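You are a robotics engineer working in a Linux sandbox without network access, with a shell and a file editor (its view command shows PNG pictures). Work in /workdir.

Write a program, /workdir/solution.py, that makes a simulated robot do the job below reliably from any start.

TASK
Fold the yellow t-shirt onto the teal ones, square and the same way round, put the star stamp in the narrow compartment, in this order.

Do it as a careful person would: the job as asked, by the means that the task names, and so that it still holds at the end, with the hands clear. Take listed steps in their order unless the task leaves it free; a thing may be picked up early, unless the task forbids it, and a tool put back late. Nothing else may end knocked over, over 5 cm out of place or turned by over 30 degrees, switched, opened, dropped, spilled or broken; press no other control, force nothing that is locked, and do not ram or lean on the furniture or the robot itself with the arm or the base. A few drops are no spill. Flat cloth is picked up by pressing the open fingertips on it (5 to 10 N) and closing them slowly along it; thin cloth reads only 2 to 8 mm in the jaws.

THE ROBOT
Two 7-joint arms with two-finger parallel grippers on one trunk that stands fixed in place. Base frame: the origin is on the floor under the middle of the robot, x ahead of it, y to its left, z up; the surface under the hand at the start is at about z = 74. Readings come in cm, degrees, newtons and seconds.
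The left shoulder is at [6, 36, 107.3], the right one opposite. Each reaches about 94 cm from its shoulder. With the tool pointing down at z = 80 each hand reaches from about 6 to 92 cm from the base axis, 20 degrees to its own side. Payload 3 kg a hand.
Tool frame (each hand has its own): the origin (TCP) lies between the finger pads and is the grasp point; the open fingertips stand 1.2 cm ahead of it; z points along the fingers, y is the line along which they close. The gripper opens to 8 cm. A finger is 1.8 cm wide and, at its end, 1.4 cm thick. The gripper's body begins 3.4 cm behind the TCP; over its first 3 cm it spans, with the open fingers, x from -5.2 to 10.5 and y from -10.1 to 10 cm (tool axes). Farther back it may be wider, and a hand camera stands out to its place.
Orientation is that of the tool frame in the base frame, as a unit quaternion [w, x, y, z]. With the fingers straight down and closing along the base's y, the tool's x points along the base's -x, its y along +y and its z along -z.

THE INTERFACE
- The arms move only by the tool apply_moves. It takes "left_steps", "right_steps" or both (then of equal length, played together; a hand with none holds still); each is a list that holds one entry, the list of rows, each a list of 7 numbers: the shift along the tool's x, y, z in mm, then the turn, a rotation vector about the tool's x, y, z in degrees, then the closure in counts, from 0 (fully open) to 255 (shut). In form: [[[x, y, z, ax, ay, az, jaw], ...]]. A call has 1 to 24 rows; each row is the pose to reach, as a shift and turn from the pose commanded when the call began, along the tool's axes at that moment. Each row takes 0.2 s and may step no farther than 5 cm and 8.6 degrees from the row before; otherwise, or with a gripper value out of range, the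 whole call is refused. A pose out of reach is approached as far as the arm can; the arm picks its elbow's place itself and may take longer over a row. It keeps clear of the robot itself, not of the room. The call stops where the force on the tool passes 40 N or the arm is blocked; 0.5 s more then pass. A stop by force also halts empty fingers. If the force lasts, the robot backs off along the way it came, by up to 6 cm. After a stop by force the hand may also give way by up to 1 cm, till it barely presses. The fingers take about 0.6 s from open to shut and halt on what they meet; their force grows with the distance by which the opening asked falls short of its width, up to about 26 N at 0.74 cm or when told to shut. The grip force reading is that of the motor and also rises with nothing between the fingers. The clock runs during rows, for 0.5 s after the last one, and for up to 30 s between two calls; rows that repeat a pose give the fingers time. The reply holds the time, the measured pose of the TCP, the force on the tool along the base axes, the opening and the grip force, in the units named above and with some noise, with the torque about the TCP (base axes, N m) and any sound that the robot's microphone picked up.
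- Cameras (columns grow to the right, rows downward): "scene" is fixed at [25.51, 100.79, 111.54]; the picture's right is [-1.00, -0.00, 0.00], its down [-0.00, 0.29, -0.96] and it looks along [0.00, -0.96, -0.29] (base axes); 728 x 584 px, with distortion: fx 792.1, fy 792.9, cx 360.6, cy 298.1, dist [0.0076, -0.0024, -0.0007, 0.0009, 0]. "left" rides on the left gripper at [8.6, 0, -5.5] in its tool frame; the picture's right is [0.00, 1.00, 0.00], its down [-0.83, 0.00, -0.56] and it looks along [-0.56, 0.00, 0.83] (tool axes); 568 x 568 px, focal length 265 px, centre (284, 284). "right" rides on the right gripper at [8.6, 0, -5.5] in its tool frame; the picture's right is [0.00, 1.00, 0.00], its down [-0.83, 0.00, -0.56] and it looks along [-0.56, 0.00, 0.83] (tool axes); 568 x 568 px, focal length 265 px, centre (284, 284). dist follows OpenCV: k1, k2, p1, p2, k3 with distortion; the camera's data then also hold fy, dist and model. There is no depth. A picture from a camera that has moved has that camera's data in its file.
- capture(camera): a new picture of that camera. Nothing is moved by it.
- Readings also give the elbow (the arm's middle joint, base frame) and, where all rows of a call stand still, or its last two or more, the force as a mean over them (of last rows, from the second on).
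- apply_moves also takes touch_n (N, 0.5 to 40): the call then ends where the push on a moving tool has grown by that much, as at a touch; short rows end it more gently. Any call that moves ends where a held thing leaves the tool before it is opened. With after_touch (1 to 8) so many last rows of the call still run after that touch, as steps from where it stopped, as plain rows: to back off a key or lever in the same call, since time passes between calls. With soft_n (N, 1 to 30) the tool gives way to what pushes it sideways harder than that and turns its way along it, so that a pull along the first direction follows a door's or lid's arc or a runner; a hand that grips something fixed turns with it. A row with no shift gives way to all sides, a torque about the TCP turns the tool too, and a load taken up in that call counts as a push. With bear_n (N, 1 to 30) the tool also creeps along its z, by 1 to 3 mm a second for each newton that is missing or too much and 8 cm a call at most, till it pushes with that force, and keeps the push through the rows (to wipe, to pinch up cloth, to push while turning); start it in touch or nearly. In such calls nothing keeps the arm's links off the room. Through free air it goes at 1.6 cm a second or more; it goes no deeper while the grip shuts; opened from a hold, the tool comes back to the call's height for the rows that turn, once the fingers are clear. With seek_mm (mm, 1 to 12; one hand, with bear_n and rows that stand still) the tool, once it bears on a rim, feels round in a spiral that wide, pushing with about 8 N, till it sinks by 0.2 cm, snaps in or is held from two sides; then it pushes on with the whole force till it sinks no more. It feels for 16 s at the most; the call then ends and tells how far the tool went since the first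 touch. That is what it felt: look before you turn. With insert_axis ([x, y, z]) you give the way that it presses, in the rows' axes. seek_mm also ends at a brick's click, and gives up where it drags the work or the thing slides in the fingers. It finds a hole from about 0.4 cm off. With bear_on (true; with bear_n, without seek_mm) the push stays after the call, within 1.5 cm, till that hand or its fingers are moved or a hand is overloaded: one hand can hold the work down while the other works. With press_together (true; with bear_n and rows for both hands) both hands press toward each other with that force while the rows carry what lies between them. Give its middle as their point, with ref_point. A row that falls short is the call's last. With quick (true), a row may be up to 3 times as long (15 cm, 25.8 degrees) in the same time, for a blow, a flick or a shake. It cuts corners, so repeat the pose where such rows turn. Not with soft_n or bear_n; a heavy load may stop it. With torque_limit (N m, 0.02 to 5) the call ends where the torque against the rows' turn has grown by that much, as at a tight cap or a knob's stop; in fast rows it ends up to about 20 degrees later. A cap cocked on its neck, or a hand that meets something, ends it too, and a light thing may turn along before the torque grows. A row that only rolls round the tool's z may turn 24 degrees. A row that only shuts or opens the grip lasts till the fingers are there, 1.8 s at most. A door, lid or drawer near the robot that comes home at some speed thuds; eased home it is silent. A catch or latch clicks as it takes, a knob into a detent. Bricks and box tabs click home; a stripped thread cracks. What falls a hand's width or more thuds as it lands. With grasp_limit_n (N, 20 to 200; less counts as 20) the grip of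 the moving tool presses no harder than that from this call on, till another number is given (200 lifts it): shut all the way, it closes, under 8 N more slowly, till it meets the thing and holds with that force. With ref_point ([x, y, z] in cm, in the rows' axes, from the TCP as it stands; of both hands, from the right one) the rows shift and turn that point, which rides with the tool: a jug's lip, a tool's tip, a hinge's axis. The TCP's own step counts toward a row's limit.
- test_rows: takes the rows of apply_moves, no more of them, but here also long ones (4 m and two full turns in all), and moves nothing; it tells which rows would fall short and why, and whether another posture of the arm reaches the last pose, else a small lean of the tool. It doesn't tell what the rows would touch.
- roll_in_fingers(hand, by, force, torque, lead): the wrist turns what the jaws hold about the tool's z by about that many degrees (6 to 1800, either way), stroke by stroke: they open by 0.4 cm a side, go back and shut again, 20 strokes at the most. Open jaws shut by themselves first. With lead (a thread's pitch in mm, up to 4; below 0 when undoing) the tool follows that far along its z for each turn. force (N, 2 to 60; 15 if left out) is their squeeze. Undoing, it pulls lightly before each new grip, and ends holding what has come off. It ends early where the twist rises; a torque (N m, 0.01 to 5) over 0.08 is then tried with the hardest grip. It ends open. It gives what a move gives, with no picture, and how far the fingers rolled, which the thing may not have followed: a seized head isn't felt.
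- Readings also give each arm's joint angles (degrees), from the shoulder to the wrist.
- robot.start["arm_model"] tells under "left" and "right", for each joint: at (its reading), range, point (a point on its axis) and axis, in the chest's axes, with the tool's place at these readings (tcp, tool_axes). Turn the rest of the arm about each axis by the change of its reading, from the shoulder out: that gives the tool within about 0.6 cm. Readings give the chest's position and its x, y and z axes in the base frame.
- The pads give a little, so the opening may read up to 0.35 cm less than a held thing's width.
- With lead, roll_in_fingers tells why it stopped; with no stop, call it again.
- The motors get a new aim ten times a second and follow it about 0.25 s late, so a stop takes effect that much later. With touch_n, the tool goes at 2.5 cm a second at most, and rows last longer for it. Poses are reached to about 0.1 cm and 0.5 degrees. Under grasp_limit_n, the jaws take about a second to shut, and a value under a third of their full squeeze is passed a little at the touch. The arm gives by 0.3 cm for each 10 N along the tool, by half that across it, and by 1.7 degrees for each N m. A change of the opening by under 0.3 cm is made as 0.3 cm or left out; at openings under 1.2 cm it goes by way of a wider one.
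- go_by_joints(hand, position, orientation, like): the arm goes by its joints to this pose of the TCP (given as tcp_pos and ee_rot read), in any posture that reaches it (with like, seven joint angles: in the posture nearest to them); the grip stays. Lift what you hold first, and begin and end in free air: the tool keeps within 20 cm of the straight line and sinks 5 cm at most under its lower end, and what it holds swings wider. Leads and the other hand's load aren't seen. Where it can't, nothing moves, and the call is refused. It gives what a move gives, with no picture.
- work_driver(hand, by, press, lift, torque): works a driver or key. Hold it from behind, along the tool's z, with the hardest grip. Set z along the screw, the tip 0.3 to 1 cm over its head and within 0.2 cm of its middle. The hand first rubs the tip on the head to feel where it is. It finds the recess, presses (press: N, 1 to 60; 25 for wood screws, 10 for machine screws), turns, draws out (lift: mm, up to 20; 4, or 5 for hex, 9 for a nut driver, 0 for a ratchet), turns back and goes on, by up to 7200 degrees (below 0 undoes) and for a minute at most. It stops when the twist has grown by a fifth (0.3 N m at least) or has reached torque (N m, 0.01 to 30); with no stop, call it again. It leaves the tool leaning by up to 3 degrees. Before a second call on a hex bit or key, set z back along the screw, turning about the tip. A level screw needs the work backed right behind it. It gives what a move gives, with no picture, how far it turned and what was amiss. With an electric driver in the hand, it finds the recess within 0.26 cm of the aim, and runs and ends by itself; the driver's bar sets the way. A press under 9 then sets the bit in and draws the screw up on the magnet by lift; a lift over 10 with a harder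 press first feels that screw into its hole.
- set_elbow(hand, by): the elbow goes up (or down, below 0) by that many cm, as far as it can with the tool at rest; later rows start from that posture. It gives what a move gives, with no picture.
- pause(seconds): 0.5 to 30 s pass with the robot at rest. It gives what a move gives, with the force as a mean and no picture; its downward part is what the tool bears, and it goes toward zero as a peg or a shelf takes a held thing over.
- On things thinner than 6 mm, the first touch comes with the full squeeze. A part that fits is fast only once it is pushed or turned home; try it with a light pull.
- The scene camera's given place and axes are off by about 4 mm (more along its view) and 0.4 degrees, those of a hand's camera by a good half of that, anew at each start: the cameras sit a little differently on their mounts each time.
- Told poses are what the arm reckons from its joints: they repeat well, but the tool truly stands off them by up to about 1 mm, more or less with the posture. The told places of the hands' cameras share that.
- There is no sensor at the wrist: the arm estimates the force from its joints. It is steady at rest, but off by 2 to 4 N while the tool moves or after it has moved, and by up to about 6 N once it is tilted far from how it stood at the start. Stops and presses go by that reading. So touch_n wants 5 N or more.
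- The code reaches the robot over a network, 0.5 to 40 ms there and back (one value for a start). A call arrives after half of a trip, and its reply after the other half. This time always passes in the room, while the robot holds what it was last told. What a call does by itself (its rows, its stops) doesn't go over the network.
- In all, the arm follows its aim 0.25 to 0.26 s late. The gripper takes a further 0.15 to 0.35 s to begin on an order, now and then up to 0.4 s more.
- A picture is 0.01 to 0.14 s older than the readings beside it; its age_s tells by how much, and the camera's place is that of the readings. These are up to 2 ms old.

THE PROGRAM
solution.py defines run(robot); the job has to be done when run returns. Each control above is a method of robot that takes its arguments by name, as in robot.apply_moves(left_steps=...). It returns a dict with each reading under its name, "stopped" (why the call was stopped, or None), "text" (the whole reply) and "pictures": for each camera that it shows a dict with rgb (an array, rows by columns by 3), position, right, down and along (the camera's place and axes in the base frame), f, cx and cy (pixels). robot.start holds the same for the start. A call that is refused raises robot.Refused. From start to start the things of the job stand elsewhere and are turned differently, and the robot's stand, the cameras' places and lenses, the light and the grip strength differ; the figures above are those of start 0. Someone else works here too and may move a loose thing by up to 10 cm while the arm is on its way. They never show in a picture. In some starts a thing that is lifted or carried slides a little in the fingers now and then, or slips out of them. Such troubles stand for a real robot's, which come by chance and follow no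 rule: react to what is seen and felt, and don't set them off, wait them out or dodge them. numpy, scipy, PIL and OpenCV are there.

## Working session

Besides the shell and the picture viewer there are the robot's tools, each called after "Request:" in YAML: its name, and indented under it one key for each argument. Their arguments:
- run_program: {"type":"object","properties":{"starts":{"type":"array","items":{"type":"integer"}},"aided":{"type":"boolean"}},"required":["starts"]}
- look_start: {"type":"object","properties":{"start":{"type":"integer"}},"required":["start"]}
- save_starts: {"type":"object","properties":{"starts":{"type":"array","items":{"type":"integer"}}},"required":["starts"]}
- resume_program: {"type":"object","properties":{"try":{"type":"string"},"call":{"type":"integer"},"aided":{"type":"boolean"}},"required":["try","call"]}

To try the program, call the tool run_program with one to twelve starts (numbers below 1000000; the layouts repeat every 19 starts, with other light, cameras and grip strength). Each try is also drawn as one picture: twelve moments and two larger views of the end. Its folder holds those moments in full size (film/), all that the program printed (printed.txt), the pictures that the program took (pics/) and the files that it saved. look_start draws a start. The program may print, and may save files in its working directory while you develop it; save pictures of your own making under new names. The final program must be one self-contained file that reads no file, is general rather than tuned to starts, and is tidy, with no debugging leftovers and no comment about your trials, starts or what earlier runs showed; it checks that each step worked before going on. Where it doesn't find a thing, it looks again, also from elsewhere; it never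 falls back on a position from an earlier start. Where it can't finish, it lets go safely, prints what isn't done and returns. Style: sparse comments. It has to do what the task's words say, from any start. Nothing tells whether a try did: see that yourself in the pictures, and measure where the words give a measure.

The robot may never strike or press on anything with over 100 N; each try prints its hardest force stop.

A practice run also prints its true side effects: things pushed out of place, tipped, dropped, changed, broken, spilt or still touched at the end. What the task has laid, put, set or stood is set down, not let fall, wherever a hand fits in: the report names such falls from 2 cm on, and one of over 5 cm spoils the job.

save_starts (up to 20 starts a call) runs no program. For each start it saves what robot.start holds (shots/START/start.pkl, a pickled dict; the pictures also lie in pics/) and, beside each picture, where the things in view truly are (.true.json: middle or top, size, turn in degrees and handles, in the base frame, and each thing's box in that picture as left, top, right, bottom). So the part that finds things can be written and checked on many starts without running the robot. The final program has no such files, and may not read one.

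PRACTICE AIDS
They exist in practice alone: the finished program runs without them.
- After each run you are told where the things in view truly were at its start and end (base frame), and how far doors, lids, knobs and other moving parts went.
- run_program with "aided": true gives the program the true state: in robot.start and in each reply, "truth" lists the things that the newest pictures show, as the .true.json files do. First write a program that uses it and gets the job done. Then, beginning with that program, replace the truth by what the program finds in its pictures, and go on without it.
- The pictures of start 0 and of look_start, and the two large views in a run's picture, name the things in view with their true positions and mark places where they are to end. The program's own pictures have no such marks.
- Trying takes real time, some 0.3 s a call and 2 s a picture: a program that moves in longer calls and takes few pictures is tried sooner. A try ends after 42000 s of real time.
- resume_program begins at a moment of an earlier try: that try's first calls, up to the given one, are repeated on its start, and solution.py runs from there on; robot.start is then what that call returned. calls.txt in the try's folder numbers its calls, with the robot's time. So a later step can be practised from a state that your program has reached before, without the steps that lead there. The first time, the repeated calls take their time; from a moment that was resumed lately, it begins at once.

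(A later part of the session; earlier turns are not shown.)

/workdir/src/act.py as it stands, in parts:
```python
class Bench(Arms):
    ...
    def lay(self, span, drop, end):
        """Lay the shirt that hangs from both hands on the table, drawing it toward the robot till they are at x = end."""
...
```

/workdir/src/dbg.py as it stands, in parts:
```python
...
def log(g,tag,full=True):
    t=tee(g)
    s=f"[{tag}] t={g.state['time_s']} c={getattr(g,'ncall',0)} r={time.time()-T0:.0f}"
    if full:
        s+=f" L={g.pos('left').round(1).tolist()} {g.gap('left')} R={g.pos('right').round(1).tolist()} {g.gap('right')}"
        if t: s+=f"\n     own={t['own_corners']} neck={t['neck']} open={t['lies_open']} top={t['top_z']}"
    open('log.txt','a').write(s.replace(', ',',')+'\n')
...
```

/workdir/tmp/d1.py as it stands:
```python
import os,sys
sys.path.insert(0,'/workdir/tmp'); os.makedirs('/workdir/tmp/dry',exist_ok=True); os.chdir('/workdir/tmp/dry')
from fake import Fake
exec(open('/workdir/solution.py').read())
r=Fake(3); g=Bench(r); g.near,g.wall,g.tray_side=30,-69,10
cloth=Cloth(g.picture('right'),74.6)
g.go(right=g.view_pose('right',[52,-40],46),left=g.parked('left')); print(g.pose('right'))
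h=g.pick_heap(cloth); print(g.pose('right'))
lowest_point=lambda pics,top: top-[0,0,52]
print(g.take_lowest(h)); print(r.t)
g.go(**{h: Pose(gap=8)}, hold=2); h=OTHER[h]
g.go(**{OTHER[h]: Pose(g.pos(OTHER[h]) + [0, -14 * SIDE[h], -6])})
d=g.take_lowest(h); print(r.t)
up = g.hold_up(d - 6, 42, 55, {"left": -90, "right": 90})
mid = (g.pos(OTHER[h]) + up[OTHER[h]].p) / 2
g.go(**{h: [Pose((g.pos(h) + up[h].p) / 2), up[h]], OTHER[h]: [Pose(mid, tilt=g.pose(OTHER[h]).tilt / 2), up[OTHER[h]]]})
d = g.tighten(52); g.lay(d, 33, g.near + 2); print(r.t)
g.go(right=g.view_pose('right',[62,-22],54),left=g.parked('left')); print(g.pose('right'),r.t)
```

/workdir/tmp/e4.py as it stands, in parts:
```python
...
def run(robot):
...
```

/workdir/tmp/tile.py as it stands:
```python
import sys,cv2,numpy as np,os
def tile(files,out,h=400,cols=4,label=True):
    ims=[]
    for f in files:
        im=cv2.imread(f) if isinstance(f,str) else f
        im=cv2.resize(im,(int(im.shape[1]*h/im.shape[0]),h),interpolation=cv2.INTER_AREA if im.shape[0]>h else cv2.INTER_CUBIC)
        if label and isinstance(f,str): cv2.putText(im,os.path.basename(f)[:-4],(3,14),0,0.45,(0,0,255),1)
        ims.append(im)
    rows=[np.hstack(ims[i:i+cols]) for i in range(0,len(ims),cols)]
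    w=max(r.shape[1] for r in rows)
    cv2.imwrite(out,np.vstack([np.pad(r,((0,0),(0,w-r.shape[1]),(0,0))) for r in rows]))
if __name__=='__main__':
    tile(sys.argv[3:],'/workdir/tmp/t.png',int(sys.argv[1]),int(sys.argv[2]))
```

```bash
cd /workdir
cd runs; cat 005_start0/log.txt | cut -c1-170; echo; grep -v own= 005_start3/log.txt | cut -c1-150| tail -n +5; python3 ../tmp/tile.py 290 5 005_start{0,1,16}/v0[2-4]* 005_start{2,9,11}/v02*.png 2>/dev/null || python3 ../tmp/tile.py 290 4 005_start{0,1,16}/v0[2-4]*.png 005_start{2,9,11}/v02*.png
```

```text
[limits 29.799999999999997 -69.0 lane -19.4] t=2.0 c=2 r=2 L=[34.0,30.0,109.9] 8.0 R=[58.5,-40.1,112.1] 8.0
     own=[[62.6,-53.0,74.3],[67.7,-49.4,74.2],[71.4,-55.8,74.1],[61.4,-39.3,74.2]] neck=[71.4,-46.0,74.2] open=0.22 top=80.5
[STOP stopped in row 1 (right hand): the force on the tool changed by as much as was asked; the commanded pose now l] t=9.3 c=6 r=45
[touch right z=75.92 f=2.7] t=9.3 c=6 r=45
[pinched] t=11.3 c=7 r=90 L=[34.0,30.0,110.1] 8.0 R=[61.6,-40.6,75.8] 0.17
     own=[[62.5,-53.1,74.3],[67.7,-49.4,74.2],[71.4,-55.8,74.1],[61.6,-39.8,74.1]] neck=[71.3,-46.0,74.2] open=0.22 top=80.3
[hung] t=21.2 c=10 r=221 L=[59.4,-6.8,101.1] 8.0 R=[44.0,-24.0,148.0] 0.17
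     own=[[45.1,-21.3,110.5],[43.3,-28.4,95.0],[43.3,-16.2,97.9],[43.2,-24.5,146.2]] neck=[37.7,-26.1,120.6] open=0.13 top=147.0
[tip [ 43.5 -28.4  94.8]] t=23.2 c=13 r=241 L=[44.0,-2.0,100.9] 8.0 R=[44.0,-24.0,148.0] 0.17
     own=[[45.0,-21.3,110.5],[43.1,-28.3,95.1],[43.2,-16.2,97.9],[43.3,-24.5,146.2]] neck=[37.7,-26.1,120.7] open=0.14 top=147.0
[tip [ 46.1 -24.2  94. ]] t=27.0 c=17 r=279 L=[43.4,-18.5,96.8] 8.0 R=[44.0,-24.0,148.0] 0.17
     own=[[43.0,-21.5,110.5],[45.9,-28.1,95.0],[37.3,-21.3,97.8],[43.3,-24.5,146.2]] neck=[40.4,-30.4,121.0] open=0.14 top=147.0
[took] t=30.3 c=18 r=315 L=[46.0,-24.8,95.3] 0.0 R=[44.0,-24.0,148.0] 0.17
     own=[[44.8,-22.5,110.4],[44.6,-28.1,95.0],[39.0,-21.9,97.8],[43.3,-24.5,146.2]] neck=[39.0,-29.2,120.9] open=0.11 top=147.0
[tip [ 44.2 -28.3  95.2]] t=36.1 c=22 r=359 L=[43.9,-2.1,101.0] 8.0 R=[44.1,-24.0,148.0] 0.17
     own=[[45.1,-21.7,110.4],[43.6,-28.3,95.0],[41.1,-17.5,97.5],[43.3,-24.5,146.1]] neck=[38.2,-27.6,120.7] open=0.13 top=147.0
[tip [ 45.8 -25.   94.4]] t=40.0 c=26 r=387 L=[44.3,-18.2,97.2] 8.0 R=[44.0,-24.0,148.0] 0.17
     own=[[43.3,-21.6,110.4],[45.5,-28.3,95.0],[36.1,-20.2,97.9],[43.3,-24.5,146.2]] neck=[40.3,-30.2,120.9] open=0.13 top=147.0
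[took] t=43.7 c=27 r=410 L=[45.8,-25.6,95.5] 0.17 R=[44.0,-24.0,148.0] 0.17
     own=[[45.0,-22.6,110.4],[46.4,-28.2,95.2],[38.1,-22.8,97.9],[43.3,-24.5,146.2]] neck=[39.5,-29.5,120.9] open=0.12 top=147.0
[taut] t=49.0 c=29 r=467 L=[55.0,8.0,116.1] 0.17 R=[55.0,-46.9,116.0] 0.17
     own=[[58.1,-17.1,95.2],[55.4,7.3,113.3],[53.4,-7.1,85.8],[54.6,-47.6,114.0]] neck=[54.0,-31.3,93.1] open=0.2 top=115.6
[laid] t=55.7 c=31 r=540 L=[31.6,8.1,76.5] 0.17 R=[31.7,-46.8,76.2] 0.17
     own=[[50.5,-17.4,74.9],[32.8,7.2,74.2],[59.7,-6.9,74.9],[31.7,-47.5,74.1]] neck=[52.3,-31.4,74.2] open=0.66 top=77.1
[STOP stopped in row 1 (left hand): the force on the tool changed by as much as was asked; the commanded pose now li] t=70.4 c=37 r=609
[touch left z=75.48 f=1.5] t=70.4 c=37 r=609
[STOP stopped in row 1 (right hand): the force on the tool changed by as much as was asked; the commanded pose now l] t=73.7 c=39 r=642
[touch right z=75.67 f=4.0] t=73.7 c=39 r=642
[pinched] t=74.8 c=40 r=658 L=[56.9,-7.6,75.5] 0.38 R=[33.2,-46.0,75.6] 0.35
     own=[[51.2,-18.3,74.8],[31.4,3.6,75.1],[58.0,-8.1,74.1],[33.9,-46.5,75.0]] neck=[53.1,-31.5,74.2] open=0.63 top=76.4
[STOP stopped in row 1 (right hand): the force on the tool changed by as much as was asked; the commanded pose now l] t=80.8 c=42 r=707
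[taut] t=80.8 c=42 r=707 L=[60.0,5.3,115.9] 0.41 R=[60.0,-43.7,115.5] 0.35
     own=[[56.6,-32.4,86.0],[57.5,-3.1,85.6],[61.1,5.4,114.4],[61.0,-43.8,114.9]] neck=[64.8,-18.8,109.5] open=0.24 top=116.2
[laid] t=87.5 c=44 r=749 L=[32.9,4.6,76.3] 0.38 R=[32.8,-43.4,76.4] 0.35
     own=[[58.6,-34.0,74.2],[59.9,-3.6,75.2],[34.0,4.7,74.7],[33.8,-43.4,75.8]] neck=[39.9,-19.1,75.1] open=0.68 top=76.8
[STOP stopped in row 1 (left hand): the force on the tool changed by as much as was asked; the commanded pose now li] t=100.0 c=50 r=779
[touch left z=75.52 f=2.5] t=100.0 c=50 r=779
[STOP stopped in row 1 (right hand): the force on the tool changed by as much as was asked; the commanded pose now l] t=102.8 c=52 r=797
[touch right z=75.46 f=2.6] t=102.8 c=52 r=797
[pinched] t=103.9 c=53 r=804 L=[57.4,-5.5,75.5] 0.35 R=[57.4,-33.3,75.4] 0.26
     own=[[60.0,-33.7,75.3],[58.8,-5.4,75.3],[33.3,3.3,74.2],[34.5,-44.4,75.1]] neck=[41.3,-20.3,74.6] open=0.67 top=76.5
[STOP stopped in row 1 (right hand): the force on the tool changed by as much as was asked; the commanded pose now l] t=109.1 c=55 r=831
[taut] t=109.1 c=55 r=831 L=[60.0,-4.8,121.9] 0.35 R=[60.1,-33.9,121.6] 0.26
     own=[[62.7,-33.5,121.4],[61.3,-4.7,121.7],[60.0,-2.7,89.0],[61.1,-35.5,89.6]] neck=[57.8,-20.3,82.5] open=0.17 top=122.9
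[laid] t=118.0 c=57 r=880 L=[32.9,-5.4,76.3] 0.35 R=[32.8,-33.6,76.3] 0.26
     own=[[35.5,-33.2,76.1],[34.3,-5.3,76.0],[60.0,3.0,75.1],[59.4,-42.5,75.4]] neck=[67.9,-20.7,74.4] open=0.83 top=77.2
[end] t=123.8 c=61 r=896 L=[33.9,29.9,110.0] 8.0 R=[56.6,-19.3,120.4] 7.97
     own=[[35.7,-33.0,74.9],[33.9,-4.6,77.0],[60.0,3.0,75.1],[59.1,-42.5,75.4]] neck=[67.8,-20.7,74.4] open=0.83 top=78.0

[hung] t=20.7 c=10 r=213 L=[59.4,-6.9,101.1] 8.0 R=[44.0,-24.0,147.9] 0.3
[tip [ 44.9 -25.2  97.1]] t=22.7 c=13 r=235 L=[44.0,-2.0,100.8] 8.0 R=[44.0,-24.0,147.9] 0.3
[tip [ 46.3 -22.6  96.7]] t=26.6 c=17 r=274 L=[45.0,-15.3,99.1] 8.0 R=[44.0,-24.0,147.9] 0.3
[took] t=30.1 c=18 r=316 L=[46.2,-23.2,98.0] 0.0 R=[44.0,-24.0,147.9] 0.3
[tip [ 44.8 -25.6  97.1]] t=35.6 c=22 r=364 L=[44.0,-2.1,101.1] 8.0 R=[44.0,-24.0,147.9] 0.3
[tip [ 46.3 -22.5  96.7]] t=39.5 c=26 r=394 L=[44.8,-15.5,99.0] 8.0 R=[44.0,-24.0,147.9] 0.3
[took] t=42.9 c=27 r=421 L=[46.2,-23.1,97.9] 0.0 R=[44.0,-24.0,147.9] 0.3
[tip [ 44.9 -25.6  97.1]] t=48.6 c=31 r=472 L=[44.0,-2.1,101.0] 7.97 R=[44.0,-24.0,147.9] 0.3
[tip [ 46.3 -22.4  96.7]] t=52.5 c=35 r=507 L=[44.8,-15.7,99.1] 7.97 R=[44.0,-24.0,147.9] 0.3
[took] t=56.0 c=36 r=538 L=[46.3,-23.0,97.8] 0.0 R=[44.0,-24.0,147.9] 0.3
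[TROUBLE the hanging tip was missed] t=59.7 c=37 r=571 L=[59.4,-6.9,101.1] 8.0 R=[44.0,-24.0,147.9] 0.3
```

View /workdir/tmp/t.png

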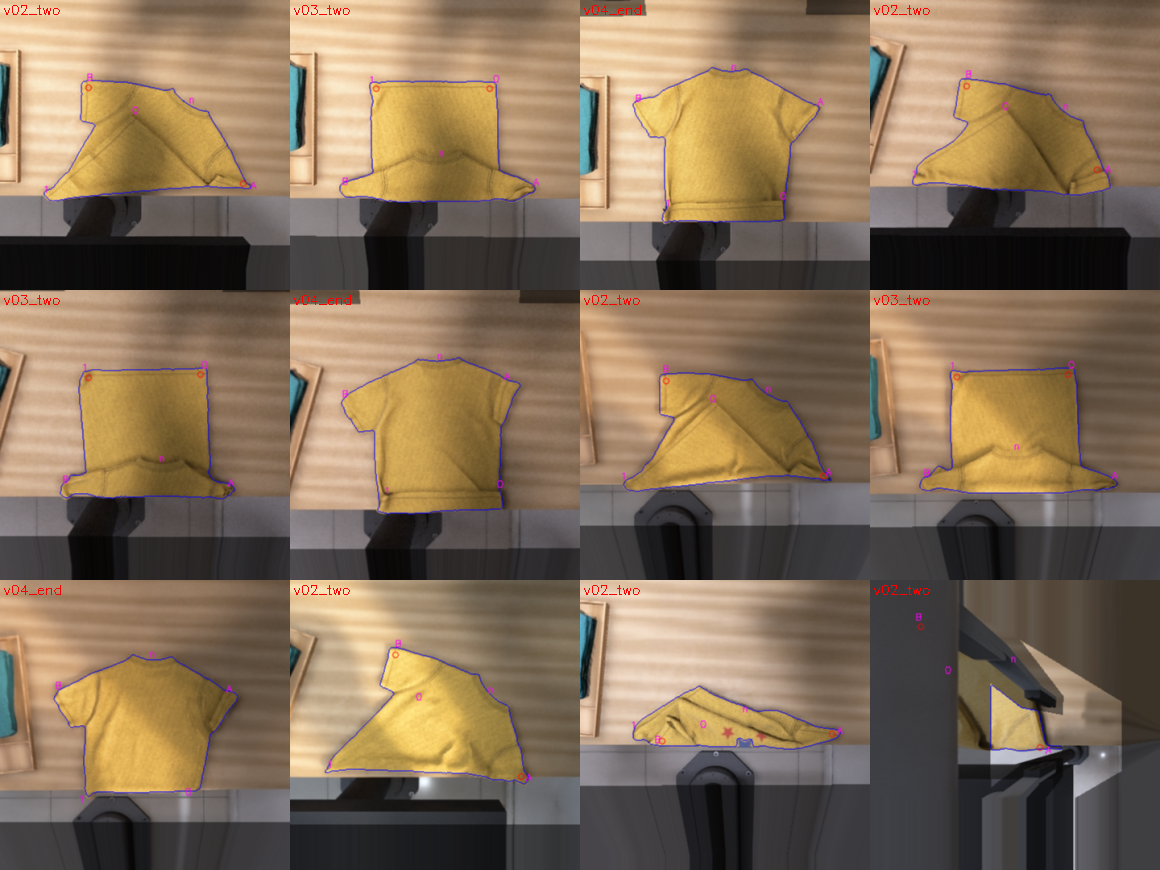

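```bash
cd /workdir
cd runs; for s in 6 11 2; do echo == $s; grep -v "^.STOP.*changed by" 005_start$s/log.txt | grep -A1 -E "taut|laid|STOP|limits|took" | grep -v "^--" | cut -c1-140 | tail -12; done; python3 ../tmp/tile.py 300 4 005_start6/film/0[7-9]* 005_start6/film/10*
```

```text
== 6
[limits None -79.20000000000002 lane -27.947782927686173] t=5.3 c=4 r=6 L=[34.0,30.0,110.0] 8.0 R=[59.0,-43.9,123.6] 8.0
     own=[[71.6,-58.4,74.3],[76.8,-55.2,74.2],[80.1,-61.8,74.1],[71.4,-44.6,74.2]] neck=[80.8,-52.0,74.2] open=0.22 top=80.5
[took] t=38.0 c=20 r=332 L=[46.5,-24.0,97.3] 0.26 R=[44.0,-24.0,148.0] 0.16
     own=[[43.5,-24.0,111.6],[46.5,-25.6,96.7],[42.3,-20.9,100.1],[43.2,-24.1,146.0]] neck=[41.2,-25.6,121.6] open=0.12 top=147.3
[taut] t=43.8 c=22 r=407 L=[55.0,-0.5,116.0] 0.26 R=[54.9,-55.4,116.1] 0.16
     own=[[55.3,-25.2,95.7],[55.1,-0.4,114.2],[52.6,-15.4,87.5],[54.2,-55.9,114.3]] neck=[54.1,-39.5,94.4] open=0.19 top=116.7
[laid] t=50.3 c=24 r=487 L=[27.3,-0.4,76.0] 0.26 R=[26.8,-55.3,76.3] 0.16
     own=[[43.7,-25.0,74.6],[27.3,-0.3,74.3],[51.3,-15.1,74.8],[26.4,-55.8,74.4]] neck=[44.3,-39.4,74.2] open=0.58 top=76.7
== 11
[limits 25.39999999999999 -79.60000000000002 lane -27.58443895636914] t=2.2 c=2 r=3 L=[34.0,30.0,109.9] 8.01 R=[58.4,-40.0,112.1] 8.01
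     own=[[55.7,-61.2,74.3],[61.8,-60.2,74.2],[62.4,-67.5,74.1],[60.7,-48.3,74.2]] neck=[66.7,-58.7,74.2] open=0.22 top=80.5
[took] t=32.1 c=18 r=304 L=[43.4,-23.3,97.9] 0.24 R=[44.0,-24.0,148.0] 0.32
     own=[[45.5,-24.9,111.9],[43.3,-24.3,97.1],[44.3,-32.8,99.9],[44.7,-23.4,146.8]] neck=[49.6,-25.4,121.9] open=0.14 top=147.5
[taut] t=38.8 c=20 r=364 L=[55.1,-0.1,116.0] 0.24 R=[54.8,-55.1,115.9] 0.32
     own=[[57.6,-24.1,99.5],[55.0,0.4,115.0],[52.4,-16.3,86.8],[54.8,-54.1,114.7]] neck=[55.5,-40.3,93.8] open=0.19 top=117.0
[laid] t=45.1 c=22 r=420 L=[27.5,-0.0,76.3] 0.24 R=[27.4,-55.1,76.2] 0.32
     own=[[43.1,-25.0,75.0],[27.4,0.5,75.3],[55.3,-16.5,74.1],[27.4,-54.2,75.0]] neck=[47.7,-40.6,74.2] open=0.68 top=77.7
== 2
[limits None -75.20000000000002 lane -31.44533816793523] t=2.2 c=2 r=2 L=[33.9,30.0,110.0] 8.0 R=[58.4,-40.1,112.2] 8.0
     own=[[55.3,-53.0,74.3],[59.8,-48.8,74.2],[64.4,-54.5,74.1],[52.2,-39.6,74.2]] neck=[63.0,-44.8,74.2] open=0.22 top=80.5
[took] t=31.3 c=18 r=341 L=[45.4,-22.6,98.4] 0.0 R=[44.0,-24.0,148.0] 0.29
     own=[[44.4,-20.1,112.7],[43.8,-25.1,97.6],[45.4,-20.2,100.2],[43.3,-24.6,146.5]] neck=[37.6,-22.2,122.6] open=0.13 top=148.0
[took] t=44.7 c=27 r=455 L=[45.4,-22.6,98.4] 0.0 R=[44.0,-24.0,148.0] 0.29
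     own=[[44.6,-20.2,112.7],[43.8,-25.1,97.6],[45.6,-20.3,100.2],[43.3,-24.6,146.5]] neck=[37.5,-22.2,122.6] open=0.13 top=148.0
[took] t=57.7 c=36 r=577 L=[45.3,-22.6,98.4] 0.17 R=[44.0,-24.0,148.0] 0.29
     own=[[45.0,-20.8,112.6],[44.9,-25.3,98.1],[45.6,-20.3,100.2],[43.3,-24.6,146.5]] neck=[37.3,-22.5,122.6] open=0.13 top=148.0
[taut] t=65.1 c=38 r=655 L=[54.9,-4.0,116.0] 0.17 R=[54.9,-58.9,116.1] 0.29
     own=[[49.2,-28.4,97.5],[54.5,-5.5,113.9],[56.1,-22.5,84.6],[54.7,-59.6,114.3]] neck=[56.9,-46.1,95.5] open=0.22 top=116.2
[laid] t=71.4 c=40 r=707 L=[27.1,-3.8,76.3] 0.17 R=[27.0,-58.8,76.4] 0.29
     own=[[44.2,-28.2,74.2],[27.0,-5.5,74.1],[56.8,-22.3,74.3],[26.8,-59.6,74.5]] neck=[46.3,-46.0,74.2] open=0.65 top=76.8
```

View /workdir/tmp/t.png

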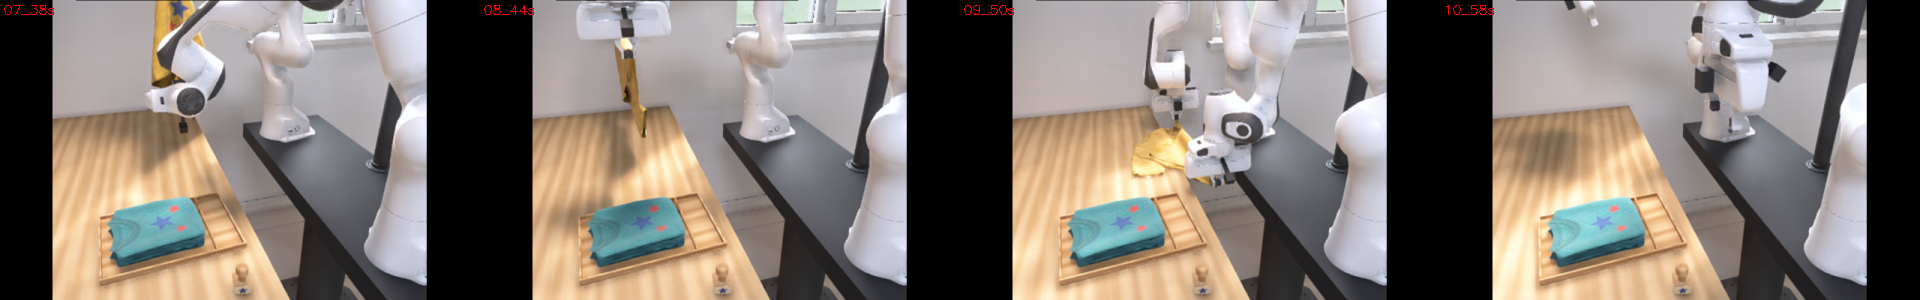

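```bash
cd /workdir && ls -la . src tmp runs | head -120 && cat build.sh
```

```text
.:
total 72
drwxr-xr-x  9 agent agent  4096 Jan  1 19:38 .
drwxr-xr-x 22 root  root   4096 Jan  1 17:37 ..
drwxr-xr-x  2 agent agent  4096 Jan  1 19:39 __pycache__
-rwxr-xr-x  1 agent agent   209 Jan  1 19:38 build.sh
drwxr-xr-x  2 agent agent  4096 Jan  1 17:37 pics
drwxr-xr-x 20 agent agent  4096 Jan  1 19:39 runs
drwxr-xr-x 21 agent agent  4096 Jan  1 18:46 shots
-rw-r--r--  1 agent agent 28400 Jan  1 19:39 solution.py
drwxr-xr-x  2 agent agent  4096 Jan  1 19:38 src
drwxr-xr-x  3 agent agent  4096 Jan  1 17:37 start0
drwxr-xr-x  3 agent agent  4096 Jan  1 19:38 tmp

runs:
total 80
drwxr-xr-x 20 agent agent 4096 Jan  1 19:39 .
drwxr-xr-x  9 agent agent 4096 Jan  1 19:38 ..
drwxr-xr-x  4 agent agent 4096 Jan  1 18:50 002_start0
drwxr-xr-x  4 agent agent 4096 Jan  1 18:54 003_start0
drwxr-xr-x  4 agent agent 4096 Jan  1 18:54 003_start3
drwxr-xr-x  4 agent agent 4096 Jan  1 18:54 003_start5
drwxr-xr-x  4 agent agent 4096 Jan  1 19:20 004_start0
drwxr-xr-x  4 agent agent 4096 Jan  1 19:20 004_start1
drwxr-xr-x  4 agent agent 4096 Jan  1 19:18 004_start2
drwxr-xr-x  4 agent agent 4096 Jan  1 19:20 004_start3
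drwxr-xr-x  4 agent agent 4096 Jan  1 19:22 004_start4
drwxr-xr-x  4 agent agent 4096 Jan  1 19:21 004_start5
drwxr-xr-x  4 agent agent 4096 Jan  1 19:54 005_start0
drwxr-xr-x  4 agent agent 4096 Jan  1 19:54 005_start1
drwxr-xr-x  4 agent agent 4096 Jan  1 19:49 005_start11
drwxr-xr-x  4 agent agent 4096 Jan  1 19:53 005_start16
drwxr-xr-x  4 agent agent 4096 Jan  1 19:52 005_start2
drwxr-xr-x  4 agent agent 4096 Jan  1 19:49 005_start3
drwxr-xr-x  4 agent agent 4096 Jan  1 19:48 005_start6
drwxr-xr-x  4 agent agent 4096 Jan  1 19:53 005_start9

src:
total 44
drwxr-xr-x 2 agent agent 4096 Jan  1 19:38 .
drwxr-xr-x 9 agent agent 4096 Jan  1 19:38 ..
-rw-r--r-- 1 agent agent 8701 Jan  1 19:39 act.py
-rw-r--r-- 1 agent agent 6875 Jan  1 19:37 base.py
-rw-r--r-- 1 agent agent 1956 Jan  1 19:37 dbg.py
-rw-r--r-- 1 agent agent 8463 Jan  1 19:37 see.py

tmp:
total 11788
drwxr-xr-x 3 agent agent    4096 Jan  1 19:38 .
drwxr-xr-x 9 agent agent    4096 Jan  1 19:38 ..
-rw-r--r-- 1 agent agent    1080 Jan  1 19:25 c1.py
-rw-r--r-- 1 agent agent     591 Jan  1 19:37 c2.py
-rw-r--r-- 1 agent agent    1019 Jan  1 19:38 d1.py
drwxr-xr-x 2 agent agent    4096 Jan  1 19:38 dry
-rw-r--r-- 1 agent agent    1075 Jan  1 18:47 e1.py
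-rw-r--r-- 1 agent agent     879 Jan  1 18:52 e2.py
-rw-r--r-- 1 agent agent    2277 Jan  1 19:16 e3.py
-rw-r--r-- 1 agent agent    2405 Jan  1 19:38 e4.py
-rw-r--r-- 1 agent agent    1668 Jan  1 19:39 fake.py
-rw-r--r-- 1 agent agent   91489 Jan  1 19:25 h.png
-rw-r--r-- 1 agent agent     598 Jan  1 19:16 k2.py
-rw-r--r-- 1 agent agent    1765 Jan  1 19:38 kin.py
-rw-r--r-- 1 agent agent     625 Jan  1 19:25 ld.py
-rw-r--r-- 1 agent agent 2738470 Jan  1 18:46 m0.png
-rw-r--r-- 1 agent agent 2714092 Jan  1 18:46 m10.png
-rw-r--r-- 1 agent agent 2039848 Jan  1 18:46 m15.png
-rw-r--r-- 1 agent agent 2820676 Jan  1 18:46 m5.png
-rw-r--r-- 1 agent agent    1024 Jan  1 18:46 mont.py
-rw-r--r-- 1 agent agent  946972 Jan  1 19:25 o.png
-rw-r--r-- 1 agent agent  634881 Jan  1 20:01 t.png
-rw-r--r-- 1 agent agent     713 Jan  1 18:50 tile.py
#!/bin/bash
# dev build: ./build.sh main.py
cd /workdir; cat $(for m in base see shape act fold job; do [ -f src/$m.py ] && echo src/$m.py; done) src/dbg.py $1 > solution.py; python3 -m py_compile solution.py
```

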